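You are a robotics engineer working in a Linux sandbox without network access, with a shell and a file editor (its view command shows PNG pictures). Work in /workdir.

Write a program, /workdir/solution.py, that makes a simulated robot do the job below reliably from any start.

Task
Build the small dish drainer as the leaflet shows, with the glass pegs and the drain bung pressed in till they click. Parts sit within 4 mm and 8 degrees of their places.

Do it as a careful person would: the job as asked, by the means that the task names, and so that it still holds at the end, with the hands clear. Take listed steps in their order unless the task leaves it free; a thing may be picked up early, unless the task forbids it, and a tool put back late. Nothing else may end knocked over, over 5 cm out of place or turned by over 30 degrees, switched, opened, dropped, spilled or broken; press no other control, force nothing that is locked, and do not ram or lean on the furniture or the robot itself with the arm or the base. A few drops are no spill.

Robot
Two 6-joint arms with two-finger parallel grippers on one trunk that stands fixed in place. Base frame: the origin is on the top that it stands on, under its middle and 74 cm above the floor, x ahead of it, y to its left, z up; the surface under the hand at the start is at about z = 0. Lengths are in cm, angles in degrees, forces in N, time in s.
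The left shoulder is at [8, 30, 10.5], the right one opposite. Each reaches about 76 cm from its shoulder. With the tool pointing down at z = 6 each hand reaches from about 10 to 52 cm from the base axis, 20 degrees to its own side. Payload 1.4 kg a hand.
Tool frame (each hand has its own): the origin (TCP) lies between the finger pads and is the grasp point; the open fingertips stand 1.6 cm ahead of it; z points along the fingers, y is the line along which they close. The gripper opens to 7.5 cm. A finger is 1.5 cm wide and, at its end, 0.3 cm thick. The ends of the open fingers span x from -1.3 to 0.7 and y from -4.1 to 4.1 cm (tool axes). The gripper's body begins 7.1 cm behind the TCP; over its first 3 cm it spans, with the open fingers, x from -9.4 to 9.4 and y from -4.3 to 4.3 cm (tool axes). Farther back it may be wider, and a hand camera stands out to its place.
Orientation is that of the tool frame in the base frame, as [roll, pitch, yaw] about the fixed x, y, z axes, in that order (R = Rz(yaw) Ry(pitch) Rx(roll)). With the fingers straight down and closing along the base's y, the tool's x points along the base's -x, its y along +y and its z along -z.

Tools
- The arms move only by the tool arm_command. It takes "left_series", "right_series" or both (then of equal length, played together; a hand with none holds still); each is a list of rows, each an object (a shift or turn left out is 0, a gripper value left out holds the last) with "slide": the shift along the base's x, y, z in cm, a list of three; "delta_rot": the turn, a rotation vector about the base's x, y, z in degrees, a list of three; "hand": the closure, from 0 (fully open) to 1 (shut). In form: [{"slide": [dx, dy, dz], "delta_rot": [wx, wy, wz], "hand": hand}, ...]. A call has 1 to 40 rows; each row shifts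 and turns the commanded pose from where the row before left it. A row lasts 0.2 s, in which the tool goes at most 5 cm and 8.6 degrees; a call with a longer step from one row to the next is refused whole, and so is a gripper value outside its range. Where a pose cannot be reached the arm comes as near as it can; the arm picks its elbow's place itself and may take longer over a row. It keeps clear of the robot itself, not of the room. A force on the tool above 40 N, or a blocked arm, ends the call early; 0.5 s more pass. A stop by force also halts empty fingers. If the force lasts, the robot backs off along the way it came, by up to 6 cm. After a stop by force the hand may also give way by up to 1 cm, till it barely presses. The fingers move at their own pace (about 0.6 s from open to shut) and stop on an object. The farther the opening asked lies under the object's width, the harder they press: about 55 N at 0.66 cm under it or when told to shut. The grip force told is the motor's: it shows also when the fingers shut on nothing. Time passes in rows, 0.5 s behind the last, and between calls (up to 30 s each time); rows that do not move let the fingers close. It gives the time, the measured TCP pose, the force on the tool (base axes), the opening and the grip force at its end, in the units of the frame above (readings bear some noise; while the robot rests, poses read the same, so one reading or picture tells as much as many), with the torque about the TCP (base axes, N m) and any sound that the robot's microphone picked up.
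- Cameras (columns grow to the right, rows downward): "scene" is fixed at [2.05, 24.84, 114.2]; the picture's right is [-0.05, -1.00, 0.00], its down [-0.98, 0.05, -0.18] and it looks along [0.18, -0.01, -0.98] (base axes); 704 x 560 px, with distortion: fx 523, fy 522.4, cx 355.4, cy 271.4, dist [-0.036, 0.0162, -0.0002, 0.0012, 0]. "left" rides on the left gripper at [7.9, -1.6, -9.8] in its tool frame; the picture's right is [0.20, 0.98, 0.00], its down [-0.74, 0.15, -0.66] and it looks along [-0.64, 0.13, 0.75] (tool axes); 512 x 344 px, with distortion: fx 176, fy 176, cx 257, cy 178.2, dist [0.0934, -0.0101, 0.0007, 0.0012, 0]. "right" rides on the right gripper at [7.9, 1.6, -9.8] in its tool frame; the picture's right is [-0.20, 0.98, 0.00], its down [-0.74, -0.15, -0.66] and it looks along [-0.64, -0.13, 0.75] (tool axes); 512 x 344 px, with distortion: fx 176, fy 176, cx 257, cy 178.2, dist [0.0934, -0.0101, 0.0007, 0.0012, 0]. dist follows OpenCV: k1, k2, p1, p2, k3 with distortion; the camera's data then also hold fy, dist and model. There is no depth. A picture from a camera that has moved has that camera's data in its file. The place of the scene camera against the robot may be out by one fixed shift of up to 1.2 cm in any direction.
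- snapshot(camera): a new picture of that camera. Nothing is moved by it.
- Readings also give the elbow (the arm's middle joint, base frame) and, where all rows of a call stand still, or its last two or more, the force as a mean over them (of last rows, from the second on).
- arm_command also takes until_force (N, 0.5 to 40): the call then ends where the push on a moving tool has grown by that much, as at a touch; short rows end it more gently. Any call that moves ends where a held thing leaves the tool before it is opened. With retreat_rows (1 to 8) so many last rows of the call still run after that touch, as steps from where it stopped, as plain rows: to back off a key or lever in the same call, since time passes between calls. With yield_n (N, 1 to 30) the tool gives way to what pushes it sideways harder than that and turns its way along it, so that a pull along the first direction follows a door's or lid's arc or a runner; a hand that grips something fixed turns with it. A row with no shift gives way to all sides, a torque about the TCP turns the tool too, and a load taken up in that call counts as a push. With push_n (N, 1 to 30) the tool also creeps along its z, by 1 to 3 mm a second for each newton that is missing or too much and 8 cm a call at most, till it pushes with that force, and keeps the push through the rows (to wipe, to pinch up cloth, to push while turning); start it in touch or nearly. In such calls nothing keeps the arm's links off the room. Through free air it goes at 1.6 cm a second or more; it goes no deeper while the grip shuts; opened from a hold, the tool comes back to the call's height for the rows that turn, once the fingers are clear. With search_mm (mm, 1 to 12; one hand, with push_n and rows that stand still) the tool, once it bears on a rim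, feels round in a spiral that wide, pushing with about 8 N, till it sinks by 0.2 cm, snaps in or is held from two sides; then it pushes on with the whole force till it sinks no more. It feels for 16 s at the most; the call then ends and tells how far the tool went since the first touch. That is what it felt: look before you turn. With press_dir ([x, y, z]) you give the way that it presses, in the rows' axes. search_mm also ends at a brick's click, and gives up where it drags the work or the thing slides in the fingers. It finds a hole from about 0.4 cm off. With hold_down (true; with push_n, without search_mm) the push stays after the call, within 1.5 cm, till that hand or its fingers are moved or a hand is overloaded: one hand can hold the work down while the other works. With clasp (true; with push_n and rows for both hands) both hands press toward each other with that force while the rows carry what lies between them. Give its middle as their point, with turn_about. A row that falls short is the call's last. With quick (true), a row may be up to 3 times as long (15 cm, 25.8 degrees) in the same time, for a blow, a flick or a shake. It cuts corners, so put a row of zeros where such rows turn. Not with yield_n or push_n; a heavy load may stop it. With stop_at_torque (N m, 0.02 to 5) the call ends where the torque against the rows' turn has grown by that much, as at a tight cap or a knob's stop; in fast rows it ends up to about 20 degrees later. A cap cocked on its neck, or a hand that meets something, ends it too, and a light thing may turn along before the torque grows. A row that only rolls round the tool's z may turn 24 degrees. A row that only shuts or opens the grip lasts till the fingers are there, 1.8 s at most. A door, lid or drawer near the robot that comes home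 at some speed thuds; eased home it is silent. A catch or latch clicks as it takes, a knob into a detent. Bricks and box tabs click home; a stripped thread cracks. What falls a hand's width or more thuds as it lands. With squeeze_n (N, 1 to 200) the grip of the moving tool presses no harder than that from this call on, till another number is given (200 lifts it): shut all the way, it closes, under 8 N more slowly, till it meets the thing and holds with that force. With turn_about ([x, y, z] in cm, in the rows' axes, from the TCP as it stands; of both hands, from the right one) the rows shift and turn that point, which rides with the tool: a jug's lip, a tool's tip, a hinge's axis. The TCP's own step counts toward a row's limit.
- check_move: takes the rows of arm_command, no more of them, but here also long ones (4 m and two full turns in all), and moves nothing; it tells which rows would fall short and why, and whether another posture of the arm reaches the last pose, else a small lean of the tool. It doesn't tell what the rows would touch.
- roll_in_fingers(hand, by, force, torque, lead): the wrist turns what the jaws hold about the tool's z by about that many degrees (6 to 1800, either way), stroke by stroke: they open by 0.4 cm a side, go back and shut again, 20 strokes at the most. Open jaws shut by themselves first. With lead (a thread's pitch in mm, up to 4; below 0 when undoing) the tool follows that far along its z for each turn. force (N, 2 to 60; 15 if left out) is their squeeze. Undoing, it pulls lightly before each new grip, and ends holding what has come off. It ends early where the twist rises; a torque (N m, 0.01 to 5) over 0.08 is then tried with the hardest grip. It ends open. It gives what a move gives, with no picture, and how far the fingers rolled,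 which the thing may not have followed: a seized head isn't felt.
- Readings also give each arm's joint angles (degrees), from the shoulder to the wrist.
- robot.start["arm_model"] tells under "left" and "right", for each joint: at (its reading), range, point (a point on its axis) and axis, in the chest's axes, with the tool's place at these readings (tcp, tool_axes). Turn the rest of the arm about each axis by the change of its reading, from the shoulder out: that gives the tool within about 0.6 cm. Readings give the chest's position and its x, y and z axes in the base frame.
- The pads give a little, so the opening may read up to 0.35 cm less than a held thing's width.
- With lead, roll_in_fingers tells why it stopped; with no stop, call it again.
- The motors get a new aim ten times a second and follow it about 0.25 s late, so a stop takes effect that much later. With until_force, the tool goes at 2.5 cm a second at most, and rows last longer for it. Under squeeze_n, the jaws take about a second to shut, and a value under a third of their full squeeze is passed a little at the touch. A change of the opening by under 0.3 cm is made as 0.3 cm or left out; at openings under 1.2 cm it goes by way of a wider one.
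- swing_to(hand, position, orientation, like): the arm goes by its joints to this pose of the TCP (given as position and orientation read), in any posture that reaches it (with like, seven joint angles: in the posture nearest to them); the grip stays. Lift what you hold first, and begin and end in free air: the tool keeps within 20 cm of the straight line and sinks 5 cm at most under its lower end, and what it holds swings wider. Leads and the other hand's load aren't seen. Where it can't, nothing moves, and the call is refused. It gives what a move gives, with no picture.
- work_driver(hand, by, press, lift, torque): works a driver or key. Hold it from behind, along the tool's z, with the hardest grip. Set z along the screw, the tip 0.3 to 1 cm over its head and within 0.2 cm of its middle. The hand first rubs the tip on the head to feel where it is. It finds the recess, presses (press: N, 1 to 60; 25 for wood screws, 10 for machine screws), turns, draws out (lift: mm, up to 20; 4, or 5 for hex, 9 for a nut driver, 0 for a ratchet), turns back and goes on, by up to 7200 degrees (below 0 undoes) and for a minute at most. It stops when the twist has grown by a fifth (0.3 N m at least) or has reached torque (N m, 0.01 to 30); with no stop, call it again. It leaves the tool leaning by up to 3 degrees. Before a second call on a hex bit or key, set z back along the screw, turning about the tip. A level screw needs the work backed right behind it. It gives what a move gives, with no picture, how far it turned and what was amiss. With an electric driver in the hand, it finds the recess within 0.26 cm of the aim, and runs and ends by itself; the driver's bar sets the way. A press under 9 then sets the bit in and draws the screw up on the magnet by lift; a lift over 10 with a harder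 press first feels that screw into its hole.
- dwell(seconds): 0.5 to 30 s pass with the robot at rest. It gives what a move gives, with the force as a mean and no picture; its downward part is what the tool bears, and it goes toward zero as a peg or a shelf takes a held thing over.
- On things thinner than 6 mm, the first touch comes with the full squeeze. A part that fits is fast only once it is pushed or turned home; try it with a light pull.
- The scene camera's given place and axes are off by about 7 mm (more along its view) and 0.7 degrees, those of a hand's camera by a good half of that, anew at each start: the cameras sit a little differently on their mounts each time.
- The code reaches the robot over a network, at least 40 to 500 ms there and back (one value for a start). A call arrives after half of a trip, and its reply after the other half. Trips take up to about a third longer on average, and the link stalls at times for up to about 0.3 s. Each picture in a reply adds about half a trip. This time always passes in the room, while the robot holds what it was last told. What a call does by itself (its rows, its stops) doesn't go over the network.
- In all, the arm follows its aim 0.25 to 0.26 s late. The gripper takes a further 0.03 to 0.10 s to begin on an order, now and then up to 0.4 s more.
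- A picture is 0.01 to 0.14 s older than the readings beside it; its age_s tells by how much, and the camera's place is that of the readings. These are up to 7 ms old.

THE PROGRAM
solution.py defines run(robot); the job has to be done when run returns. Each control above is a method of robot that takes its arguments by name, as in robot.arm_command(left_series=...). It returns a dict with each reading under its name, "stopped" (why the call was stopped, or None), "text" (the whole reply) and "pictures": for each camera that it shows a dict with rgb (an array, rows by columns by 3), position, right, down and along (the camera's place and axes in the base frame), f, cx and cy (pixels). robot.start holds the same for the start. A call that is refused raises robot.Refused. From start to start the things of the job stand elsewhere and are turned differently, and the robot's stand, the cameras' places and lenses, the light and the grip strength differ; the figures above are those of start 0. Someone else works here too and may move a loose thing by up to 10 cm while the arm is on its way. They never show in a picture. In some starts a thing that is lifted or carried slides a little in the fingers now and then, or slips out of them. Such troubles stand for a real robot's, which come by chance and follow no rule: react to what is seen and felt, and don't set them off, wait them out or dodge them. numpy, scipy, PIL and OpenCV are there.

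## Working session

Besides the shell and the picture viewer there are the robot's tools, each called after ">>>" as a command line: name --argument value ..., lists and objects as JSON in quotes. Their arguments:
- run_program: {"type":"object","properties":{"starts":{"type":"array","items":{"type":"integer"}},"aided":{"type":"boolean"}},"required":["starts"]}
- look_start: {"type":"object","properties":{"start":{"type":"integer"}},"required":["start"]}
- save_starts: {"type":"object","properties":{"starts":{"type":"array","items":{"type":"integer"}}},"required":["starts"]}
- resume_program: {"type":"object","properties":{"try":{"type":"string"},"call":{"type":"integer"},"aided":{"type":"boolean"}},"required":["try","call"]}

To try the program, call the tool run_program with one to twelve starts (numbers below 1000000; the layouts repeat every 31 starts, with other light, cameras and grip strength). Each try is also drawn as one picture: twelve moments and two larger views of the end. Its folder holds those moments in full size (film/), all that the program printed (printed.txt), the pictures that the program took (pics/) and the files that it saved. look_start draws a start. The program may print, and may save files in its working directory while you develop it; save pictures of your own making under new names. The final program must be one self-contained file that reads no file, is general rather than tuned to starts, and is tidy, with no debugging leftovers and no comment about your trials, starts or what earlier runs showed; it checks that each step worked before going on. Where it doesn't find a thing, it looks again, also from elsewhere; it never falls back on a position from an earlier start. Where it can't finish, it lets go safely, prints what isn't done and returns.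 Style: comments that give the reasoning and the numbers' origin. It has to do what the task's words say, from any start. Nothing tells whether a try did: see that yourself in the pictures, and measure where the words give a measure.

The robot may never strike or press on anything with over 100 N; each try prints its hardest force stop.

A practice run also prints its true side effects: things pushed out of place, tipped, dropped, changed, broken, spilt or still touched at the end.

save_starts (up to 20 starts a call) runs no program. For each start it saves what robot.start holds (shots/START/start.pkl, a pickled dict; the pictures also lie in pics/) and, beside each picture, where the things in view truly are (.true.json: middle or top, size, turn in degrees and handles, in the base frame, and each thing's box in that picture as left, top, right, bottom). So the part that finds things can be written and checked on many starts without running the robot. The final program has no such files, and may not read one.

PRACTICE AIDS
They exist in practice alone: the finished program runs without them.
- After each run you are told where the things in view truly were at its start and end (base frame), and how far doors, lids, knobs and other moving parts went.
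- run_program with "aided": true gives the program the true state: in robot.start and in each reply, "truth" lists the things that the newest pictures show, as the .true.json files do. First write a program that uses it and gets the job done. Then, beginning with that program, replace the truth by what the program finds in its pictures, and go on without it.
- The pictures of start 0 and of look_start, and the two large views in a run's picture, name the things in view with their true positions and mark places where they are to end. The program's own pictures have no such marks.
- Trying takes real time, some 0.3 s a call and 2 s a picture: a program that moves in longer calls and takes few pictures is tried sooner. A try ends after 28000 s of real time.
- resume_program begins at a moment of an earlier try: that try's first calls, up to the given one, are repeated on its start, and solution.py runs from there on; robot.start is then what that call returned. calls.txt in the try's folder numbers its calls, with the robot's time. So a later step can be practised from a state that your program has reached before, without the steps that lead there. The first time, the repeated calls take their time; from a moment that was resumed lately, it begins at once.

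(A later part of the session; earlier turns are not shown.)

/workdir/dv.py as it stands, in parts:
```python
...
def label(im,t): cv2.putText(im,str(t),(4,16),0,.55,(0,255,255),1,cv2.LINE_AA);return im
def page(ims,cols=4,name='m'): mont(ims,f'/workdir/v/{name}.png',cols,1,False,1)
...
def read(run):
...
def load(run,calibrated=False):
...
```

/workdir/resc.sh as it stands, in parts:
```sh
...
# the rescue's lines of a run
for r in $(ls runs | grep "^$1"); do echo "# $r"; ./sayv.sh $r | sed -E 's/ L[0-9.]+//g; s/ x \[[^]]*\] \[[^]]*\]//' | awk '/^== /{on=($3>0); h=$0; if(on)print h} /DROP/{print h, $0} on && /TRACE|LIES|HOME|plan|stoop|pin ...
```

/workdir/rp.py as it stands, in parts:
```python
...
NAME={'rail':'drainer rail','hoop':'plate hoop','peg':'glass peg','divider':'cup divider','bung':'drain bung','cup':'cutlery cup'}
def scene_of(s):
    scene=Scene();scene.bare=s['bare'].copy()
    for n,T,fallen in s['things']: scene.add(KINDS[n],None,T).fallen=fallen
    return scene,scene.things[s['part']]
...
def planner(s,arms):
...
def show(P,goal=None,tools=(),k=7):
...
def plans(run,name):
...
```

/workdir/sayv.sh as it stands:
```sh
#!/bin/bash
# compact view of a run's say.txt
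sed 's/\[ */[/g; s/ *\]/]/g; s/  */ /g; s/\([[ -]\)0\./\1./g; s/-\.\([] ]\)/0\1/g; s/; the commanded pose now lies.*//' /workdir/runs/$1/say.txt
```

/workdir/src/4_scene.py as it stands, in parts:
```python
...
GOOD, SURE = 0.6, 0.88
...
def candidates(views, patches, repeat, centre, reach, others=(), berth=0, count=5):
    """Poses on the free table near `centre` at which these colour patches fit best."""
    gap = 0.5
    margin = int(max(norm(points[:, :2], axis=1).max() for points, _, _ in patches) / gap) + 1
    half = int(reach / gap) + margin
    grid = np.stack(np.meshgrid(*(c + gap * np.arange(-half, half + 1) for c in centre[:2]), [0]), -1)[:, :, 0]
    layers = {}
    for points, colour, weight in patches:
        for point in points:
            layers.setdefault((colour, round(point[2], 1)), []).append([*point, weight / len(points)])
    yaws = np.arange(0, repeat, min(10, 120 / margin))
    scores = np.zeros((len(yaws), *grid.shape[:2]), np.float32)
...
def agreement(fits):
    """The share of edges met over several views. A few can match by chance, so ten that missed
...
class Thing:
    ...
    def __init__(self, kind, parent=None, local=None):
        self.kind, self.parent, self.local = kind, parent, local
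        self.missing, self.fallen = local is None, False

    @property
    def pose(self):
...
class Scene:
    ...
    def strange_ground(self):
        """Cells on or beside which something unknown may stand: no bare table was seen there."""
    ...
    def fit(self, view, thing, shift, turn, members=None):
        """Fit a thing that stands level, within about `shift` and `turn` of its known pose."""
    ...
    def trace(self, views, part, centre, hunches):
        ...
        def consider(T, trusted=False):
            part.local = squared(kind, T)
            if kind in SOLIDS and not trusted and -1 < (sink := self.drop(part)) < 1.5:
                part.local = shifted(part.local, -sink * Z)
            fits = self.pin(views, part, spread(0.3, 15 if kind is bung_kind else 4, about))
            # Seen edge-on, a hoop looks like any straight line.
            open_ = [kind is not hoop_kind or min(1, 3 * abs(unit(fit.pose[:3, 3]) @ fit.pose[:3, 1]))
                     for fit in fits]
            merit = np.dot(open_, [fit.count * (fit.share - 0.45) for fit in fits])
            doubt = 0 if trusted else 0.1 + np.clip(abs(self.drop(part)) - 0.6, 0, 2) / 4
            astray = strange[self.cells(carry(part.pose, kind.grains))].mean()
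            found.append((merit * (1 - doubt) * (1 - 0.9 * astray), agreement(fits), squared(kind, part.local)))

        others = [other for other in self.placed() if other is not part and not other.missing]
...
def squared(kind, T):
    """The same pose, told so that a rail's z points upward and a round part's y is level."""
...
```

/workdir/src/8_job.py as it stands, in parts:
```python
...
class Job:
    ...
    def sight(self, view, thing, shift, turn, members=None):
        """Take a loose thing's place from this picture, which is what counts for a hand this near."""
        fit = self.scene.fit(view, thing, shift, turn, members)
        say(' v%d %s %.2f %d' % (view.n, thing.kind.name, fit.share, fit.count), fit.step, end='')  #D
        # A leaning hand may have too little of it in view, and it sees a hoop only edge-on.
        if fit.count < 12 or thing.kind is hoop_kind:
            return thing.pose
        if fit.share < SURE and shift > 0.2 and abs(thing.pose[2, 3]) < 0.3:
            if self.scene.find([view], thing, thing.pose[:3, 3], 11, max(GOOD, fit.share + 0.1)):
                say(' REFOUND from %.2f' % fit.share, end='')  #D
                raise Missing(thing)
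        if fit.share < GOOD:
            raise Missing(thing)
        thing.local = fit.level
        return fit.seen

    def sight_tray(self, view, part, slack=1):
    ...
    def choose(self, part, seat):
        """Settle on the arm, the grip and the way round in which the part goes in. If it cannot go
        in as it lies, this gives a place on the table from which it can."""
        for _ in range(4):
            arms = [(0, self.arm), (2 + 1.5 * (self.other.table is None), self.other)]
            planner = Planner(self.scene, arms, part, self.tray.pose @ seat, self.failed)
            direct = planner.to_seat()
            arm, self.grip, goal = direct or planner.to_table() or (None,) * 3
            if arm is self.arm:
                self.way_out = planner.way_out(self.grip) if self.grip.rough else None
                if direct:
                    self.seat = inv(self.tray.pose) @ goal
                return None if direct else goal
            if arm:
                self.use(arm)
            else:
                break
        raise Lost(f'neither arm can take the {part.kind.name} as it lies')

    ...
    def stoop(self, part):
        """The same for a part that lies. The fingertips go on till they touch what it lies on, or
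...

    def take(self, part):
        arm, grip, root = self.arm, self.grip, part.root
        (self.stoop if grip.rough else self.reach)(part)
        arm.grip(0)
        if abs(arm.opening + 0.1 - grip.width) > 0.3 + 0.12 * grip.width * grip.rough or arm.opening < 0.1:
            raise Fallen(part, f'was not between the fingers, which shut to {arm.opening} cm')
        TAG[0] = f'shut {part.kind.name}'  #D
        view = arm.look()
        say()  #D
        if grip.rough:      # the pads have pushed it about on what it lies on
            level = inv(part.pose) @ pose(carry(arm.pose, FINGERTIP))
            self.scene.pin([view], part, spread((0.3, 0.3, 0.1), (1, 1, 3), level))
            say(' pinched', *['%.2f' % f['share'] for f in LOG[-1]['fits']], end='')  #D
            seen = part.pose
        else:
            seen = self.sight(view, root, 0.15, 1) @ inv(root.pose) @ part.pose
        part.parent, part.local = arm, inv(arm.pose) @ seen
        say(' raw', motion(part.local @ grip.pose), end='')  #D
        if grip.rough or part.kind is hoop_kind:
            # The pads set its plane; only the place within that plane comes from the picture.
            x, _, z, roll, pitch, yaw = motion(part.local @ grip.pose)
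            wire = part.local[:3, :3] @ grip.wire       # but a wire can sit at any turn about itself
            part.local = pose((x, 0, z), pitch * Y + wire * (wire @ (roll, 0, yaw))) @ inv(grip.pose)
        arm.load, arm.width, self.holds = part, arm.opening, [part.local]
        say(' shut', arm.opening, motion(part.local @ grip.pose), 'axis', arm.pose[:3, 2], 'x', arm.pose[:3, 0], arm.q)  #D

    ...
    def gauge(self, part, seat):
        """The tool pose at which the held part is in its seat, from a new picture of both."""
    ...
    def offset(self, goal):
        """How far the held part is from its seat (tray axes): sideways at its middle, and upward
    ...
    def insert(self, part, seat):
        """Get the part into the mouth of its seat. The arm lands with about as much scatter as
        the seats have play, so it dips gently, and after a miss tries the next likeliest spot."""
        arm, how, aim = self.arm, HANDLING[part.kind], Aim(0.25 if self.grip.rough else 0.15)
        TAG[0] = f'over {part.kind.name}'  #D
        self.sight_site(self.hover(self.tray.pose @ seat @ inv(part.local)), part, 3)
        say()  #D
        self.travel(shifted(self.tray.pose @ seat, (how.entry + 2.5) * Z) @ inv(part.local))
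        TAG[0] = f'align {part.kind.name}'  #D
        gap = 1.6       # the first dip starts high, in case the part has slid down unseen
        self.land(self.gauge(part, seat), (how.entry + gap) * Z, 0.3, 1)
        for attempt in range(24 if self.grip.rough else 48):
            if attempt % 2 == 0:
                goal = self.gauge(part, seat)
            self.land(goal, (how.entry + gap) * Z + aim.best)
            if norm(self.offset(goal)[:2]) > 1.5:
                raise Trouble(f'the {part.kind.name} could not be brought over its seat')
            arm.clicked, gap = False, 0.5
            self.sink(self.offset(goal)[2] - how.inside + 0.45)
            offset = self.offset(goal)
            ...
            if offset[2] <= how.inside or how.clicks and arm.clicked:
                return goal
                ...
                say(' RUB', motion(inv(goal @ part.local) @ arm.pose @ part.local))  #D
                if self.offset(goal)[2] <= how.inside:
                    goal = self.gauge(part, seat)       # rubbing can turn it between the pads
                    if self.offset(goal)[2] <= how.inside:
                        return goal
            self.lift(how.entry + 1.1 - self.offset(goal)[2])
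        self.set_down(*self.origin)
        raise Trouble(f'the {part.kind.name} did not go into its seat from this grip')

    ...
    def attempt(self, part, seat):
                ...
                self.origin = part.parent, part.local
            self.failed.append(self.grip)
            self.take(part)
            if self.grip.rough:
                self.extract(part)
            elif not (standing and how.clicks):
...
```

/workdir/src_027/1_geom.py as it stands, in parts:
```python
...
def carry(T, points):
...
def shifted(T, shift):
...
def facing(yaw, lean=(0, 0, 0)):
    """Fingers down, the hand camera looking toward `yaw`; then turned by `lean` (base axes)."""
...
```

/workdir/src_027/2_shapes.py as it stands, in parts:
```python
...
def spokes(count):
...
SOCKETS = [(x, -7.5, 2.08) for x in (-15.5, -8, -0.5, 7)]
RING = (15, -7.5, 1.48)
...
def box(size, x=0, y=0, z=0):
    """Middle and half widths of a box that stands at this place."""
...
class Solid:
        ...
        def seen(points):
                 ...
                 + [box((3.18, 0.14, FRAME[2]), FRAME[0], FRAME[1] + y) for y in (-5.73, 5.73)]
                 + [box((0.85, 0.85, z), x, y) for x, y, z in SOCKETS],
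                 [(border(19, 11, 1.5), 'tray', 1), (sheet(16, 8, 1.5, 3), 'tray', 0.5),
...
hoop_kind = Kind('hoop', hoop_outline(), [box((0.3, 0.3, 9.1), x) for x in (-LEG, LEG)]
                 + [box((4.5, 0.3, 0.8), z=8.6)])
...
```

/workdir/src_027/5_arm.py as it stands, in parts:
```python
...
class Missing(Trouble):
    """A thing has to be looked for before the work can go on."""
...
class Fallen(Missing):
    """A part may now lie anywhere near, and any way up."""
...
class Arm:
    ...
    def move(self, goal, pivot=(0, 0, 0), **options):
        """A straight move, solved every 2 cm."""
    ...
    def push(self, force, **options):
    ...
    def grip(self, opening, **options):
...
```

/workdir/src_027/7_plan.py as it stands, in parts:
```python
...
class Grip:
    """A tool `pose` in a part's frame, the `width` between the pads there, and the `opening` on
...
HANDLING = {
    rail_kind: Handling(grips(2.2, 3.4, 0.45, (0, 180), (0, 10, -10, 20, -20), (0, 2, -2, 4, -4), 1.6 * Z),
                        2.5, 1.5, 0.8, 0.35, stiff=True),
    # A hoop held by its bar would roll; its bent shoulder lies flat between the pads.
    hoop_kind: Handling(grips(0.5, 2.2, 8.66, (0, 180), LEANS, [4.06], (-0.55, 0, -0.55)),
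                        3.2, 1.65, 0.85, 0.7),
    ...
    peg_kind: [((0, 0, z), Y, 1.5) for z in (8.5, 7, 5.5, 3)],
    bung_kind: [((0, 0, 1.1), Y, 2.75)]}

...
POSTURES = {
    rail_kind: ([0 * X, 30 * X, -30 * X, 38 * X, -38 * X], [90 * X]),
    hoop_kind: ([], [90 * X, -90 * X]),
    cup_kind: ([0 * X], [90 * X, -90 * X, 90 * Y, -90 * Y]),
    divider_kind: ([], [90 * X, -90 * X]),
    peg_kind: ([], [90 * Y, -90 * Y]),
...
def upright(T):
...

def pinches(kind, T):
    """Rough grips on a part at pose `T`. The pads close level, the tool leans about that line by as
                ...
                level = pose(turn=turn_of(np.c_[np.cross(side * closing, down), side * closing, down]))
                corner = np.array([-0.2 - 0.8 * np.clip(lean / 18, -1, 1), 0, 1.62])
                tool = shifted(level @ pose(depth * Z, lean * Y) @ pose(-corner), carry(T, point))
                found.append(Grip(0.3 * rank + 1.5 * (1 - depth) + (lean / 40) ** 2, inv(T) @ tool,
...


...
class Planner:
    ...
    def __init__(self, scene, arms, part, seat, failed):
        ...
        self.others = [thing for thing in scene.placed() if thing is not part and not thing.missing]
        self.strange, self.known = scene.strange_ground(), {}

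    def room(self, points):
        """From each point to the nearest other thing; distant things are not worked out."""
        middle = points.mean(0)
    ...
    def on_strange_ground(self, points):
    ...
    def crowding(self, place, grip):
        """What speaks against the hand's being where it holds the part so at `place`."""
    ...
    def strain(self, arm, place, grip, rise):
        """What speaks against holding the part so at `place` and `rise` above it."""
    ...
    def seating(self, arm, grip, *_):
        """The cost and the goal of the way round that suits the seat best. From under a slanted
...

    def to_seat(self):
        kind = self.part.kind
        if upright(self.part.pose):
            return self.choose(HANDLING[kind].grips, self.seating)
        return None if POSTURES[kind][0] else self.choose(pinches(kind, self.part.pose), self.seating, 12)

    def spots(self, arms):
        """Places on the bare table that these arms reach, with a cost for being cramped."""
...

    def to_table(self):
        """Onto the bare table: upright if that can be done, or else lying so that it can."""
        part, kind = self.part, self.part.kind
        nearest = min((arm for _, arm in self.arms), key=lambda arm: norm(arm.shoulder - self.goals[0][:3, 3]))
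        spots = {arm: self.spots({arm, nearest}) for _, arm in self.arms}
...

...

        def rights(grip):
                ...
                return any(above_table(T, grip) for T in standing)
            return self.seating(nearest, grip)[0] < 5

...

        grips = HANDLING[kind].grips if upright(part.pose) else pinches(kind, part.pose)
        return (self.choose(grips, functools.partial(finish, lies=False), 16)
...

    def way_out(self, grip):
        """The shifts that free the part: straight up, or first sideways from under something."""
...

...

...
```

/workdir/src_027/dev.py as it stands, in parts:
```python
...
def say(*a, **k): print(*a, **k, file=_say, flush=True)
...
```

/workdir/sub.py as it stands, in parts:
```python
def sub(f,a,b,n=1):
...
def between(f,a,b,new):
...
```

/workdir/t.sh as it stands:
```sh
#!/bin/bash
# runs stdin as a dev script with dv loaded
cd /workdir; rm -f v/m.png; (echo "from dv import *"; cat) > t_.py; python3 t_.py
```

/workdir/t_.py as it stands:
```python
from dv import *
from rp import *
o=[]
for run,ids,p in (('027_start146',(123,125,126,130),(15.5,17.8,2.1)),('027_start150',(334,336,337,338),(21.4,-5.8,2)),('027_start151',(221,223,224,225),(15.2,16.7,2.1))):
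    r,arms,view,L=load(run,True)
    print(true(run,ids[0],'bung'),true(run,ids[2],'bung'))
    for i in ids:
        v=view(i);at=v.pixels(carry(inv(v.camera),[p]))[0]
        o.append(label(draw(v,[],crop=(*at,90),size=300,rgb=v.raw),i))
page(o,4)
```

View /workdir/v/m.png

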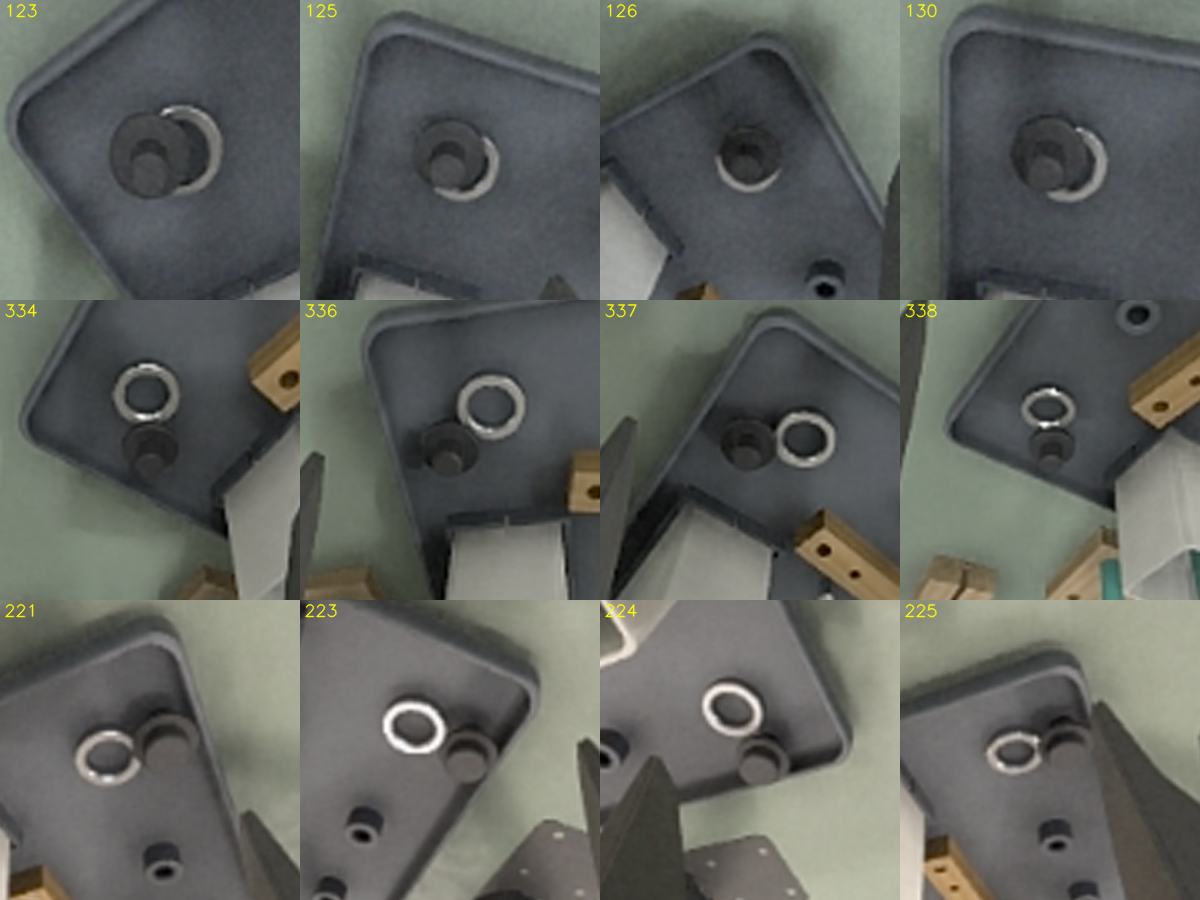

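```bash
cd /workdir && cat sub.py && python3 - <<'E'
from sub import *
# click during the rub
sub(8,"""        gap = 1.6       # the first dip starts high, in case the part has slid down unseen
""","""        gap = 1.6       # the first dip starts high, in case the part has slid down unseen
        arm.clicked = False
""")
sub(8,"""            arm.clicked, gap = False, 0.5
""","""            gap = 0.5
""")
sub(8,"""                if self.offset(goal)[2] <= how.inside:
                    goal = self.gauge(part, seat)       # rubbing can turn it between the pads
                    if self.offset(goal)[2] <= how.inside:
                        return goal
            self.lift""","""                if self.offset(goal)[2] <= how.inside:
                    goal = self.gauge(part, seat)       # rubbing can turn it between the pads
                    if self.offset(goal)[2] <= how.inside:
                        return goal
            if how.clicks and arm.clicked:
                return goal
            self.lift""")
# ring in the tray's bulk
sub(2,"""                 + [box((0.85, 0.85, z), x, y) for x, y, z in SOCKETS],""",
"""                 + [box((0.85, 0.85, z), x, y) for x, y, z in SOCKETS] + [box((1.2, 1.2, RING[2]), *RING[:2])],""")
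sub(7,"""    bung_kind: [((0, 0, 1.1), Y, 2.75)]}""","""    bung_kind: [((0, 0, 1.1), Y, 2.75), ((0, 0, 2.1), Y, 1.4), ((0, 0, 0.4), Y, 2.0)]}""")
sub(7,"return self.seating(nearest, grip)[0] < 5","return self.seating(nearest, grip)[0] < 9")
# refuted poses
sub(4,"""        self.missing, self.fallen = local is None, False
""","""        self.missing, self.fallen = local is None, False
        self.refuted = []       # poses at which the fingers did not find it
""")
sub(4,"""            found.append((merit * (1 - doubt) * (1 - 0.9 * astray), agreement(fits), squared(kind, part.local)))
""","""            # The cup and the bung are easily seen the wrong way up, which a miss also speaks for.
            belief = 0.9 ** sum(norm(carry(old - part.pose, kind.middle)) < 2.5
                                and (kind not in (cup_kind, bung_kind) or old[:3, 2] @ part.pose[:3, 2] > 0)
                                for old in part.refuted)
            found.append((merit * (1 - doubt) * (1 - 0.9 * astray) * belief ** 3, belief * agreement(fits),
                          squared(kind, part.local)))
""")
sub(8,"""            raise Fallen(part, f'was not between the fingers, which shut to {arm.opening} cm')
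""","""            part.refuted.append(part.pose)
            raise Fallen(part, f'was not between the fingers, which shut to {arm.opening} cm')
        part.refuted.clear()
""")
sub(8,"""        if fit.share < GOOD:
            raise Missing(thing)
        thing.local""","""        if fit.share < GOOD:
            if thing is self.bung and thing.pose[2, 3] > 0.5:       # on the dark tray it hardly shows
                return thing.pose
            raise Missing(thing)
        thing.local""")
# drag
sub(7,'''    def way_out(self, grip):''','''    def to_open(self):
        """For a wedged part: the shut fingertips bear on it near its middle and drag it clear."""
        part, slides, grips = self.part, [], []
        grains = carry(part.pose, part.kind.grains)
        points = grains[::1 + len(grains) // 150]
        for way in spokes(16):
            caught = [(self.room(points + along * way + 0.2 * Z) < 0.1).sum() for along in range(10)]
            slides += [(12 * np.exp(-self.room(points + length * way + 0.9 * Z)).mean() + length / 6
                        + 10 * self.on_strange_ground(points + length * way) / len(points), length * way)
                       for length in (3, 6, 9) if max(caught[:length + 1]) <= caught[0] + 1]
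        slides = sorted(slides, key=lambda option: option[0])[:8]
        aside = norm((grains - grains.mean(0))[:, :2], axis=1)
        while len(grips) < 300 and aside.min() < np.inf:
            apart = norm((grains - grains[aside.argmin()])[:, :2], axis=1)
            top = max(grains[apart < 0.4], key=lambda grain: grain[2])
            for yaw, lean in itertools.product(range(0, 360, 30), (0, 20, -20, 35, -35)):
                tool = pose(top + 0.5 * Z) @ facing(yaw) @ pose(turn=lean * Y) @ pose(-lowest_tip(lean))
                grips.append(Grip(aside.min() / 2 + (lean / 25) ** 2, inv(part.pose) @ tool, 0, 0, True))
            aside[apart < 1.5] = np.inf

        def finish(arm, grip, _):
            return min(((cost + self.strain(arm, shifted(part.pose, slide), grip, 2)
                         + self.crowding(shifted(part.pose, slide / 2), grip), shifted(part.pose, slide))
                        for cost, slide in slides), key=lambda option: option[0], default=(np.inf, None))

        return self.choose(grips, finish, 40) if sum(not grip.opening for grip in self.failed) < 3 else None

    def way_out(self, grip):''')
sub(7,'''def pinches(kind, T):''','''def lowest_tip(lean):
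    """The lowest point of the fingertips, midway between them, when the tool leans about its y."""
    return np.array([-0.2 - 0.8 * np.clip(lean / 18, -1, 1), 0, 1.62])


def pinches(kind, T):''')
sub(7,"""                corner = np.array([-0.2 - 0.8 * np.clip(lean / 18, -1, 1), 0, 1.62])
""","")
sub(7,"@ pose(-corner), carry","@ pose(-lowest_tip(lean)), carry")
sub(8,"direct or planner.to_table() or (None,) * 3","direct or planner.to_table() or planner.to_open() or (None,) * 3")
sub(8,"""            self.failed.append(self.grip)
""","""            self.failed.append(self.grip)
            if not self.grip.opening:
                self.drag(part, self.stopover)
""")
sub(8,'''    def take(self, part):''','''    def drag(self, part, goal):
        """Bear on a wedged part and slide it toward `goal`; how it then lies has to be seen."""
        arm = self.arm
        self.stoop(part)
        arm.push(3)
        arm.move(shifted(arm.pose, (goal - part.pose)[:3, 3]), step=0.5, push_n=3, press_dir=[0, 0, -1])
        say(' DRAG', (goal - part.pose)[:3, 3], arm.pose[:3, 3], arm.force)  #D
        arm.move(shifted(arm.pose, 1.5 * Z))
        part.local = goal
        raise Fallen(part, 'was wedged, and had to be dragged clear')

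    def take(self, part):''')
E
./t.sh <<'E'
from rp import *
import time
o=[]
for s,name in ((132,'divider'),(140,'divider'),(154,'divider'),(146,'divider'),(136,'divider'),(153,'divider'),(150,'bung'),(151,'bung'),(153,'hoop'),(154,'hoop'),(140,'rail')):
    run='027_start%d'%s
    Ps=plans(run,name);seen=[]
    for P in Ps[::-1] if name!='rail' else Ps:
        if any(np.allclose(P.part.pose,T) for T in seen) or len(seen)>(name=='hoop'): continue
        seen.append(P.part.pose)
        t=time.time();a=P.to_seat();b=a or P.to_table();c=b or P.to_open()
        print(s,name,carry(P.part.pose,P.part.kind.middle),P.part.pose[:3,2],'seat' if a else 'table' if b else 'drag' if c else None,'%.0fs'%(time.time()-t))
        im=show(P,c and c[2],[P.part.pose@c[1].pose] if c else [])
        x,y,_=carry(P.part.pose,P.part.kind.middle);u,v=int((99.5-y-15)*7),int((79.5-x-15)*7)
        im=np.pad(im,((140,140),(140,140),(0,0)))[v:v+280,u:u+280].copy();o.append(label(im,f'{s} {name}'))
page(o,5)
E
```

```text
def sub(f,a,b,n=1):
    import glob
    f=glob.glob(f'/workdir/src/{f}_*.py')[0] if isinstance(f,int) else f
    s=open(f).read(); assert a in s,(f,a); assert n==0 or s.count(a)==n,(f,a,s.count(a)); open(f,'w').write(s.replace(a,b))
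def between(f,a,b,new):
    import glob
    f=glob.glob(f'/workdir/src/{f}_*.py')[0] if isinstance(f,int) else f
    s=open(f).read(); i=s.index(a); j=s.index(b,i+1) if b else len(s); open(f,'w').write(s[:i]+new+s[j:])
 plan 12.5 right grip 1.5 axis [-0.11  0.29 -0.95] to [ 9.45 -5.62  0.2 ] [0.87 0.5  0.  ] [ 0.26  0.15 -0.95]
132 divider [26.58  1.96  0.36] [-0.31  0.95  0.01] table 5s
 plan 2.3 right grip 0.1 axis [ 0. -0. -1.] to [ 21.76 -25.56   0.61] [ 1.    0.04 -0.04] [ 0. -0. -1.]
140 divider [ 35.82 -27.1    0.41] [ 1.    0.04 -0.04] drag 2s
 plan 17.3 left grip 4.0 axis [ 0.   -0.02 -1.  ] to [ 8.45 -9.62  0.2 ] [0.87 0.5  0.  ] [-0.02 -0.01 -1.  ]
154 divider [37.53 23.85  2.94] [-0.99 -0.17  0.02] table 2s
 plan 5.4 left grip 2.1 axis [ 0.17 -0.3  -0.94] to [ 17.81 -11.56   2.46] [-0.3  -0.95 -0.  ] [ 0.17 -0.3  -0.94]
146 divider [ 19.18 -17.15   2.45] [-0.3  -0.95 -0.  ] drag 7s
 plan 11.6 left grip 2.0 axis [ 0.17 -0.53 -0.83] to [13.55 52.38  0.2 ] [-0.87  0.5   0.  ] [-0.48  0.28 -0.83]
136 divider [ 19.33 -11.01   0.32] [ 0.31 -0.95  0.  ] table 11s
 plan 13.8 left grip 1.3 axis [ 0.01  0.03 -1.  ] to [-2.55 60.62  0.2 ] [ 0.87 -0.5   0.  ] [-0.  0. -1.]
153 divider [21.43  5.18  0.33] [-0.89  0.46  0.  ] table 12s
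 plan 1.9 left grip 0.0 axis [-0. -0. -1.] to [22.84 -2.8   3.24] [ 0.16 -0.4  -0.9 ] [-0. -0. -1.]
150 bung [21.38 -5.79  2.12] [ 0.16 -0.4  -0.9 ] drag 3s
 plan 1.9 right grip 0.7 axis [ 0.17  0.3  -0.94] to [10.78 16.99  4.47] [-0.05  0.09 -0.99] [ 0.17  0.3  -0.94]
151 bung [13.65 16.51  3.22] [-0.05  0.09 -0.99] drag 3s
 plan 25.6 left grip 2.8 axis [ 0.3  -0.17 -0.94] to [31.35 62.19  9.54] [ 0.58  0.11 -0.81] [ 0.3  -0.17 -0.94]
154 hoop [28.18 63.9   5.74] [ 0.58  0.11 -0.81] drag 7s
 plan 6.0 left grip 1.0 axis [ 0. -0. -1.] to [9.1  1.   1.13] [ 1. -0.  0.] [ 0. -0. -1.]
140 rail [34.02 12.05  1.95] [ 1.   -0.01  0.  ] table 5s
```

View /workdir/v/m.png

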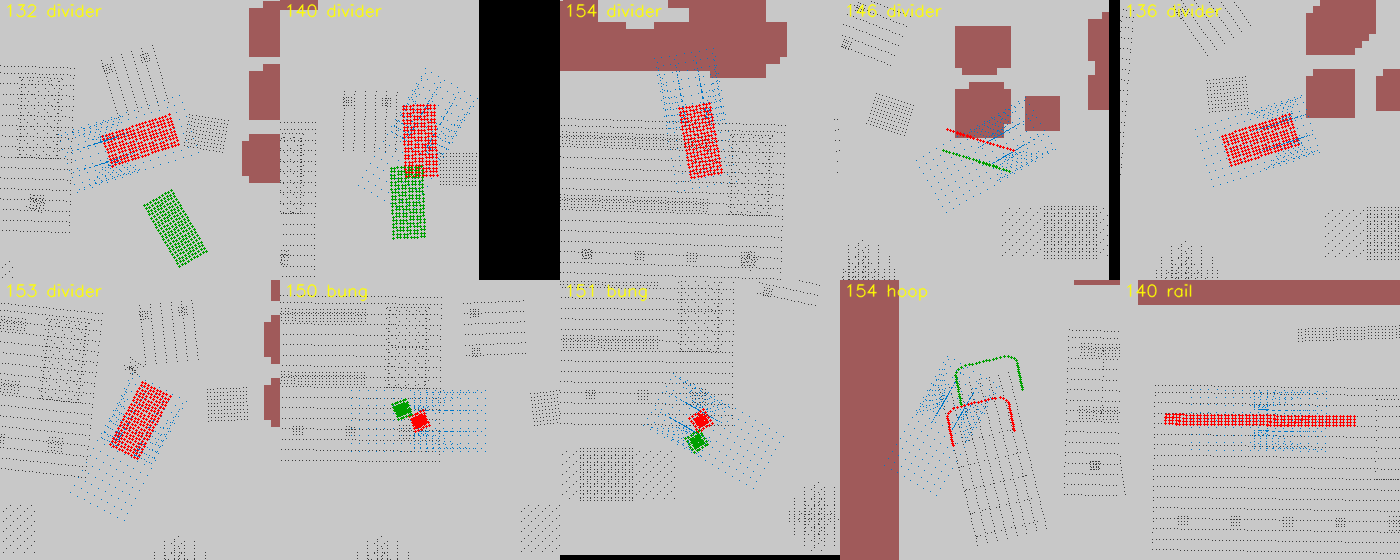

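```bash
cd /workdir && ./sayv.sh 027_start153 | awk '/^== hoop/{on=1} /^== (cup|div|rail|peg)/{on=0} on' | sed -E 's/ L[0-9.]+//g' | grep -E "^==|TRACE|LIES|plan|TROUBLE|DROP|BARRED|SET|stoop|HOME" | cut -c1-170 | head -30; ./t.sh <<'E'
from rp import *
run='027_start153'
d=read(run);r,arms,view,L=load(run,True)
Ps=[planner(s,arms) for s in d['plans'] if s['things'][s['part']][0]=='hoop']
for P in Ps: print(carry(P.part.pose,hoop_kind.middle),P.part.pose[:3,2],P.part.pose[:3,0])
E
```

```text
== hoop 0 129
 DROP hoop 1 [32.22 66.83 11.69] c144
TROUBLE the hoop was dropped
== hoop 1 148
 TRACE v41 [31.63 66.08 16.32] 146/0.87 [30.7 66.7 7.3] [-.22 .07 .97] 145/0.87 [30.7 66.7 7.3] [-.21 .07 .97] 127/0.84 [30.8 66.7 7.] [-.23 .03 .97]
 LIES [30.69 66.7 7.88] [-.22 .07 .97] sink -.60
TROUBLE neither arm can take the hoop as it lies
== hoop 0 163
TROUBLE neither arm can take the hoop as it lies
== hoop 0 163
 DROP hoop 1 [25.55 66.04 13.64] c179
TROUBLE the hoop was dropped
== hoop 1 183
 TRACE v51 [25.18 65.3 18.37] 159/0.86 [25.3 65.6 5.] [. .02 1.] 47/0.55 [25. 65.6 7.5] [-.15 -.2 .97] 43/0.65 [46.6 48.5 5.1] [.11 -.99 -.11]
 HOME hoop stand [. -.07 -.13 .14 1. -.4]
== hoop 0 224
TROUBLE neither arm can take the hoop as it lies
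== hoop 0 224
TROUBLE neither arm can take the hoop as it lies
== hoop 0 577
TROUBLE neither arm can take the hoop as it lies
== hoop 0 577
TROUBLE neither arm can take the hoop as it lies
== hoop 0 577
TROUBLE neither arm can take the hoop as it lies
== hoop 0 577
TROUBLE neither arm can take the hoop as it lies
[31.98 66.31  5.1 ] [0. 0. 1.] [-0.11  0.99  0.  ]
[30.69 66.7   7.88] [-0.22  0.07  0.97] [ 0.    1.   -0.07]
[28.58 65.91  5.1 ] [0. 0. 1.] [-0.12  0.99  0.  ]
[25.21 65.52  5.1 ] [0. 0. 1.] [-0.12  0.99  0.  ]
[25.22 65.56  5.1 ] [0. 0. 1.] [-0.12  0.99  0.  ]
[30.69 66.7   7.88] [-0.22  0.07  0.97] [ 0.    1.   -0.07]
[28.68 65.88  5.1 ] [0. 0. 1.] [-0.11  0.99  0.  ]
[30.69 66.7   7.88] [-0.22  0.07  0.97] [ 0.    1.   -0.07]
[28.68 65.88  5.1 ] [0. 0. 1.] [-0.11  0.99  0.  ]
[30.69 66.7   7.88] [-0.22  0.07  0.97] [ 0.    1.   -0.07]
[28.68 65.88  5.1 ] [0. 0. 1.] [-0.11  0.99  0.  ]
```

```bash
cd /workdir && python3 - <<'E'
from sub import *
sub(7,"""        self.strange, self.known = scene.strange_ground(), {}
""","""        self.strange, self.known = scene.strange_ground(), {}
        self.usual = HANDLING[part.kind].grips if upright(part.pose) else []
        self.rough = pinches(part.kind, part.pose) if part.parent is None else []
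""")
between(7,"    def to_seat(self):","    def spots(",'''    def to_seat(self):
        slender = not POSTURES[self.part.kind][0]
        return self.choose(self.usual, self.seating) or self.choose(self.rough * slender, self.seating, 12)

''')
between(7,"        grips = HANDLING[kind].grips if upright(part.pose) else pinches","    def to_open(",'''        stand, lay = (functools.partial(finish, lies=lies) for lies in (False, True))
        return (self.choose(self.usual, stand, 16) or self.choose(self.rough, stand, 16)
                or self.choose(self.rough, lay, 30))

''')
sub(7,"""        part, slides, grips = self.part, [], []
""","""        part, slides, grips = self.part, [], []
        if part.parent or sum(not grip.opening for grip in self.failed) >= 3:
            return None
""")
sub(7,"""        return self.choose(grips, finish, 40) if sum(not grip.opening for grip in self.failed) < 3 else None
""","""        return self.choose(grips, finish, 40)
""")
sub(8,"""        if grip.rough:      # the pads have pushed it about on what it lies on
""","""        if grip.rough:      # the pads have pushed it about on what it lies on
            part.fallen = True
""")
sub(7,"""        part, kind = self.part, self.part.kind
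        nearest""","""        kind = self.part.kind
        nearest""")
E
sed -i 's/def scene_of(s):/def scene_of(s):/' rp.py
./t.sh <<'E'
from rp import *
run='027_start153'
d=read(run);r,arms,view,L=load(run,True)
Ps=[planner(s,arms) for s in d['plans'] if s['things'][s['part']][0]=='hoop']
for P in Ps[1:3]:
    a=P.to_seat();b=a or P.to_table();c=b or P.to_open();print('seat' if a else 'table' if b else 'drag' if c else None, c and (c[1].pose[:3,3],c[1].leg))
E
```

```text
 plan 2.6 left grip 2.6 axis [ 0.    0.31 -0.95] to [32.8  45.52  0.8 ] [0. 0. 1.] [ 0.39  0.16 -0.91]
seat (array([ 0.02, -0.16,  9.81]), np.float64(0.0))
 plan 9.8 left grip 1.5 axis [ 0.    0.34 -0.94] to [37.41 64.16  0.4 ] [0. 0. 1.] [ 0.    0.34 -0.94]
drag (array([ 1.76, -0.  , 11.33]), 0)
```

```bash
cd /workdir && ./sayv.sh 027_start150 | sed -E 's/ L[0-9.]+//g' | grep -E "^==|TROUBLE|NOTE not|placed|DROP|HOME|LIES" | cut -c1-130 | head -80; cat runs/027_start150/printed.txt | tail -12
```

```text
== rail 0 22
 v17 base 1.00 381 [-.12 -.04 -.03 -.15 .03 .16] placed 1.00 168 [.01 .02 .03 -.06 .12 -.08] height .06
== rail 0 48
 v25 base .81 600 [-.11 -.04 .02 -.02 -.02 .13] placed .89 186 [-.18 -.08 .78 1.5 2.82 -.66] height 1.49
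 v26 base .78 620 [.1 -.11 -.06 -.27 -.01 -.25] placed 1.00 179 [-.2 -.04 .8 .31 3.18 -.02] height 1.56
NOTE not home
== rail 1 83
 v27 base .91 757 [-.05 .02 -.03 -.09 .06 .41] placed .81 280 [-.2 -.09 .69 .17 3.32 -.09] height 1.49
 v28 base .92 661 [-.01 -.09 -.01 -.23 -.11 -.45] placed .85 219 [-.2 -.1 .82 -1.52 3.14 -.05] height 1.60
 v35 base .75 582 [-.11 -.03 .05 .16 .19 .18] placed .91 175 [-.11 .07 .68 1.92 3.04 -.63] height 1.45
 v36 base .79 585 [.01 0 -.02 -.48 .06 -.3] placed 1.00 160 [-.12 .1 .69 .14 3.48 -.15] height 1.52
NOTE not home
== rail 2 123
 v37 base .92 767 [.01 -.14 -.02 -.37 .01 .31] placed .79 281 [-.11 .07 .65 -.17 3.38 -.17] height 1.46
 v38 base .93 660 [-.02 -.2 -.03 -.46 -.15 -.3] placed .85 213 [-.1 .05 .78 -1.66 3.2 -.12] height 1.57
 v45 base .75 581 [-.06 -.13 -.06 -.28 .06 -.02] placed 1.00 157 [-.17 .02 .81 .28 3.11 .17] height 1.55
 v46 base .81 593 [-.11 -.01 . .16 .16 .13] placed .93 183 [-.16 0 .73 2.44 2.89 -.33] height 1.47
NOTE not home
== rail 3 159
 v47 base .91 760 [.13 -.06 . -.07 -.05 -.08] placed .81 281 [-.17 -.04 .68 .03 3.34 .03] height 1.48
 v48 base .91 689 [-.04 .04 -.07 -.24 -.2 -.18] placed .85 262 [-.18 -.04 .81 -1.76 3.42 .09] height 1.66
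 v55 base .76 579 [-.01 -.13 -.08 -.05 .07 -.05] placed 1.00 162 [-.14 -.09 .78 .52 2.97 .07] height 1.50
 v56 base .84 592 [-.1 .06 -.01 -.05 .06 .] placed .92 185 [-.13 -.05 .72 2.22 3.15 -.38] height 1.51
NOTE not home
== rail 4 197
 v57 base .92 755 [.18 -.12 -.02 .06 -.06 -.01] placed .79 279 [-.12 -.12 .73 .14 2.48 .24] height 1.32
 v58 base .92 660 [. .01 .01 -.11 -.23 -.23] placed .85 234 [-.15 -.14 .82 -1.43 3.23 -.05] height 1.62
 v65 base .74 579 [-.08 -.07 -.03 -.43 .06 -.08] placed 1.00 160 [-.09 .03 .71 .18 3.34 .09] height 1.51
 v66 base .80 583 [-.07 -.13 .05 .2 .16 .19] placed .91 177 [-.07 . .65 2.09 3.17 -.4] height 1.45
NOTE not home
== rail 5 234
 v67 base .92 766 [.13 -.06 .04 -.29 -.1 -.16] placed .80 281 [-.08 -.01 .66 -.12 3.39 .02] height 1.47
 v68 base .92 673 [.01 -.06 -.01 -.43 -.29 -.11] placed .86 254 [-.08 -.03 .78 -1.82 3.3 .06] height 1.60
 v79 base .81 588 [-.01 -.1 -.04 -.29 .17 -.15] placed .97 188 [.5 .23 .67 .29 2.92 .06] height 1.37
 v80 base .69 673 [-.08 -.09 .02 .07 .09 -.14] placed .93 202 [.49 .19 .72 .73 3.23 -.21] height 1.50
NOTE not home
== rail 6 316
 v81 base .92 770 [.09 .02 .02 -.25 -.16 .37] placed .73 281 [.35 .05 .22 .1 7.05 -1.44] height 1.90
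 v82 base .91 690 [.09 -.09 -.01 -.28 -.26 -.31] placed .82 268 [.5 .17 .73 -1.72 3.33 -.01] height 1.55
 v89 base .74 584 [-.09 -.06 -.06 -.37 .07 .04] placed 1.00 164 [-.12 .01 .72 .31 3.39 .08] height 1.53
 v90 base .82 594 [-.06 -.11 .03 .17 .17 .07] placed .94 183 [-.11 0 .68 2.22 3.07 -.35] height 1.45
NOTE not home
== rail 7 353
 v91 base .91 763 [.18 -.09 .01 -.28 -.12 -.17] placed .81 281 [-.12 -.02 .68 -.09 3.36 .04] height 1.48
 v92 base .91 676 [.01 -.06 .01 -.36 -.32 -.11] placed .85 259 [-.11 -.05 .79 -1.91 3.21 .06] height 1.60
 v99 base .76 585 [-.01 -.13 -.04 -.45 .07 -.26] placed 1.00 164 [-.08 .03 .68 .31 3.15 .15] height 1.44
 v100 base .83 593 [-.08 -.12 .05 .25 .22 .22] placed .93 183 [-.06 -.01 .7 2. 2.98 -.41] height 1.45
NOTE not home
== rail 8 389
 v101 base .92 760 [.11 -.05 .01 -.37 -.12 -.11] placed .82 278 [-.07 . .66 -.15 3.29 .06] height 1.44
 v102 base .91 684 [-.01 -.06 0 -.48 -.29 -.11] placed .85 262 [-.07 -.02 .75 -1.81 3.45 .06] height 1.61
 v109 base .75 574 [-.05 -.13 -.05 -.12 .07 .05] placed 1.00 165 [-.12 -.05 .75 .61 2.94 -.01] height 1.47
 v110 base .82 593 [-.02 -.02 .02 .03 .04 -.15] placed .95 183 [-.11 -.04 .74 2.09 3.09 -.44] height 1.51
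NOTE not home
== rail 9 425
 v111 base .92 764 [.15 -.08 -.01 -.01 -.09 .06] placed .80 281 [-.11 -.09 .68 .1 3.23 -.11] height 1.45
 v112 base .91 669 [.01 .02 .03 -.2 -.28 -.12] placed .85 247 [-.13 -.11 .77 -1.59 3.35 -.12] height 1.60
 v119 base .74 581 [-.02 -.16 -.03 -.4 .05 -.14] placed 1.00 160 [-.15 .01 .72 .28 3.24 .11] height 1.50
 v120 base .80 594 [-.11 -.07 .03 .16 .18 .18] placed .94 183 [-.12 .01 .7 2.45 3.03 -.31] height 1.47
NOTE not home
== rail 0 462
 v121 base .91 762 [.14 -.03 .02 -.19 -.1 -.12] placed .80 281 [.14 .01 .7 .07 -3.54 -.01] height 1.55
 v122 base .92 670 [-.05 . . -.34 -.25 -.03] placed .86 253 [.14 .04 .77 1.68 -3.32 .08] height 1.59
 v129 base .81 591 [-.17 -.05 .05 .26 .2 .14] placed .92 183 [.02 0 .65 -2.22 -2.89 -.55] height 1.39
 v130 base .74 591 [. .05 -.04 -.42 .1 -.25] placed 1.00 163 [.03 -.03 .69 -.31 -3.41 -.04] height 1.51
NOTE not home
== rail 1 499
 v131 base .92 767 [.01 -.07 -.02 -.26 -.01 .33] placed .81 281 [.02 . .66 .09 -3.28 -.03] height 1.45
 v132 base .92 668 [.07 -.21 -.03 -.42 -.12 -.48] placed .84 234 [.02 .03 .77 1.71 -3.31 -.05] height 1.59
 v146 base .85 557 [-.26 -.01 .02 -.44 .13 -.09] placed .95 123 [0 .14 .72 -.31 -2.94 -.19] height 1.42
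 v147 base .70 615 [.02 -.2 -.09 -.05 .2 -.01] placed .95 202 [-.02 .14 .76 -.49 -2.86 .24] height 1.45
NOTE not home
== rail 2 618
 v148 base .91 770 [.14 -.08 -.02 -.35 -.14 .27] placed .80 281 [.01 .17 .7 .03 -3.61 -.13] height 1.56
 v149 base .93 646 [.09 -.18 0 -.44 -.22 -.31] placed .84 210 [-.02 .2 .77 1.47 -3.21 -.02] height 1.56
 v158 base .75 576 [.02 -.11 -.08 -.26 .08 -.25] placed 1.00 170 [-.1 0 .75 -.48 -3.42 .36] height 1.58
 v159 base .89 617 [-.07 -.03 .02 .12 .14 .09] placed .94 189 [-.12 .03 .71 -1.74 -3.11 .07] height 1.48
NOTE not home
== rail 3 681
 v160 base .93 769 [.16 -.09 0 -.18 -.16 .02] placed .80 281 [-.1 .04 .7 .03 -3.49 .29] height 1.54
Starting over: the cup was dropped.
Starting over: the peg was dropped.
Starting over: the peg did not go into its seat from this grip.
Starting over: the bung was dropped.
Leaving it for now: neither arm can take the bung as it lies.
Starting over: the rail did not stay in its seat.
Starting over: the hoop was dropped.
Leaving it for now: neither arm can take the bung as it lies.
Not done: hoop, hoop, hoop, hoop, peg, peg, bung.
```

```bash
cd /workdir && ./sayv.sh 027_start150 | sed -n 1,48p | cut -c1-260
```

```text
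cal left [1. 1. .99 .98 1. 1. .99 1. 1. .91 .99] [.29 .54 -.79 .42 .93 -1.83] [. 0 -.27 .05 -.55 -1.64 -.27 -1.46]
rail (array([43.57, 27.03]), 88); rail (array([43.75, -2.5]), 87); hoop stand (array([21.99, 45.02]), 164); cup (array([18.4 , -15.53]), 88); peg stand (array([33.85, -16.5]), 89); divider stand (array([23.78, -25.06]), 98); bung (array([4.29, -14.53]), 0); 
== rail 0 22
 v11 rail 1.00 254 [.04 -.25 .02 -.48 -.01 -.24] v12 rail .98 224 [.13 -.26 -.04 -.7 .14 .27] L0.10
 v13 rail .90 113 [-.01 -.26 -.05 -.13 .25 -.02] raw [-.09 .03 .04 .61 .23 .44] shut 2.14 [-.09 .03 .04 .61 .23 .44] axis [.01 -.01 -1.] x [.03 1. -.01] [10.21 27.21 94.94 57.39 88.56 -79.32]
 v14 base 1.00 211 [-.16 -.02 -.03 -.09 .09 -.01]
 v15 base .99 195 [.02 .02 .04 .04 .01 -.03] held .91 .91 113 [0 . . .06 .11 .03] [-.01 . 0 .09 .29 -.01] off [.16 .36 4.21 .23 -.17 -.01]
 L0.17 v16 base .96 137 [.07 -.06 .03 -.07 -.06 -.1] held .92 .92 113 [0 . . .08 .11 .01] [-.01 . -.01 .1 .3 -.03] off [.27 -.21 3.28 -.54 -.36 .13]
 L0.36 L0.06 PECK [. .] [-.06 .09 .43 -.27 .15 .03] [-.1 -.5 1.1] 2.14
 >44 t97 l p [36.9 15.87 2.8] z [.01 0 -1.] F [.4 -.4 1.5] op 2.14 {'until_force': 5} stopped in row 5 (left hand): the force on the tool changed by as much as was asked 
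 DOWN [-.05 -.04 -.1 .04 -.04 -.18]
 v17 base 1.00 381 [-.12 -.04 -.03 -.15 .03 .16] placed 1.00 168 [.01 .02 .03 -.06 .12 -.08] height .06
== rail 0 48
 v18 rail .96 196 [.12 -.2 .03 -.5 .09 .05] v19 rail .93 122 [.51 1.05 .07 .27 .1 -.04] L0.22 L0.08 v20 rail .77 208 [-.09 .34 .12 -.33 .51 -.46] L0.09
 v21 rail .80 122 [0 -.01 .08 -.08 .44 -.03] raw [.05 .02 .29 .62 .13 -.01] shut 2.12 [.05 .02 .29 .62 .13 -.01] axis [. -.18 -.98] x [.05 .98 -.18] [39.72 48.46 57.84 66.9 80.7 -50.42]
 v22 base 1.00 447 [.11 -.11 0 -.35 -.24 -.05]
 v23 base .99 356 [.12 -.09 -.05 -.31 -.16 .03] held .84 .84 124 [.01 0 .02 -.1 .21 .04] [.01 0 .03 -.08 .45 -.02] off [.15 0 4.26 -.46 -.04 -.94]
 L0.19 v24 base .99 348 [.14 -.13 -.05 -.33 -.23 -.1] held .84 .84 124 [.01 0 .02 -.1 .19 .02] [.01 0 .03 -.08 .43 -.03] off [.06 -.08 3.05 .02 -.37 -.27]
 L0.33 L0.01 >72 t144 l p [28.08 18.17 3.55] z [0 -.18 -.98] F [. .8 1.5] op 2.12 {'until_force': 4} stopped in row 25 (left hand): the force on the tool changed by as much as was asked 
 PECK [. .] [.22 .16 .61 -.13 .29 -.14] [. .8 1.5] 2.12
 >73 t146 l p [28.08 18.16 3.54] z [. -.18 -.98] F [-2.9 1.7 .2] op 2.12 {'until_force': 5} stopped in row 3 (left hand): the force on the tool changed by as much as was asked 
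 DOWN [-.23 -.16 .54 -.23 .38 -.12]
 >74 t148 l p [28.07 18.18 3.51] z [. -.18 -.98] F [-1.1 .4 7.2] op 2.12 {'push_n': 9, 'press_dir': [0, 0, -1]} 
 >75 t150 l p [28.08 18.17 3.54] z [. -.18 -.98] F [-.1 .3 3.6] op 2.12 {'push_n': 1, 'press_dir': [0, 0, -1]} 
 >76 t152 l p [28.07 18.18 3.5] z [0 -.18 -.98] F [. -.5 11.5] op 2.12 {'push_n': 12, 'press_dir': [0, 0, -1]} 
 >77 t154 l p [28.08 18.16 3.55] z [. -.18 -.98] F [.9 . 2.1] op 2.12 {'push_n': 1, 'press_dir': [0, 0, -1]} 
 v25 base .81 600 [-.11 -.04 .02 -.02 -.02 .13] placed .89 186 [-.18 -.08 .78 1.5 2.82 -.66] height 1.49
 v26 base .78 620 [.1 -.11 -.06 -.27 -.01 -.25] placed 1.00 179 [-.2 -.04 .8 .31 3.18 -.02] height 1.56
NOTE not home
== rail 1 83
 v27 base .91 757 [-.05 .02 -.03 -.09 .06 .41] placed .81 280 [-.2 -.09 .69 .17 3.32 -.09] height 1.49
 v28 base .92 661 [-.01 -.09 -.01 -.23 -.11 -.45] placed .85 219 [-.2 -.1 .82 -1.52 3.14 -.05] height 1.60
 v29 base .96 575 [.11 -.2 -.03 -.47 -.13 -.08] v30 base .95 504 [.04 -.11 -.08 -.35 -.11 .11] L0.13
 v31 base .86 408 [-.06 -.1 -.05 .3 -.03 .39] raw [.01 . -.06 -.61 .39 -.16] shut 2.14 [.01 . -.06 -.61 .39 -.16] axis [.02 -.06 -1.] x [.04 1. -.06] [38.17 2.96 121.87 52.29 86.55 -51.66]
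 v32 base 1.00 414 [-.12 0 -.03 -.11 .04 -.2]
 v33 base .98 330 [.05 -.01 -.05 -.22 -.04 .09] held .86 .89 113 [-.01 .03 -.04 -.28 .17 .1] [-.05 .02 -.11 -.1 .9 -.07] off [.26 .16 4.1 -.42 -.26 -1.11]
 L0.12 v34 base .97 330 [.14 -.14 -.03 -.25 -.11 -.25] held .87 .90 113 [-.01 .02 -.04 -.22 .19 .07] [-.05 .02 -.1 -.08 .86 -.05] off [.24 -.16 3.1 -.29 -.42 .17]
 L0.14 L0.04 >108 t206 l p [27.97 16.08 3.57] z [-.01 -.01 -1.] F [-.3 -.9 1.6] op 2.14 {'until_force': 4} stopped in row 25 (left hand): the force on the tool changed by as much as was asked 
 PECK [. .] [.13 .07 .86 -.31 .34 .12] [-.3 -.9 1.6] 2.14
 L0.27 L0.10 >112 t216 l p [27.89 16.2 3.56] z [-.02 -.01 -1.] F [-1.1 .6 .4] op 2.14 {'until_force': 4} stopped in row 14 (left hand): the force on the tool changed by as much as was asked 
 PECK [-.04 -.02] [.01 -.03 .79 -.1 .13 -.18] [-1.1 .6 .4] 2.14
 >113 t217 l p [27.86 16.17 3.56] z [-.02 -.01 -1.] F [-.6 1.1 .9] op 2.14 {'until_force': 5} stopped in row 3 (left hand): the force on the tool changed by as much as was asked 
 DOWN [-.03 .05 .76 -.1 .13 -.28]
 >114 t219 l p [27.9 16.2 3.51] z [-.02 -.01 -1.] F [-1.4 1.3 8.2] op 2.14 {'push_n': 9, 'press_dir': [0, 0, -1]} 
 >115 t222 l p [27.92 16.2 3.55] z [-.02 -.01 -1.] F [-2.3 1.6 2.7] op 2.14 {'push_n': 1, 'press_dir': [0, 0, -1]} 
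 >116 t224 l p [27.92 16.21 3.51] z [-.02 -.01 -1.] F [-.6 .3 10.1] op 2.14 {'push_n': 12, 'press_dir': [0, 0, -1]} 
 >117 t226 l p [27.9 16.16 3.55] z [-.02 -.01 -1.] F [-2.5 1.8 2.1] op 2.14 {'push_n': 1, 'press_dir': [0, 0, -1]} 
 v35 base .75 582 [-.11 -.03 .05 .16 .19 .18] placed .91 175 [-.11 .07 .68 1.92 3.04 -.63] height 1.45
```

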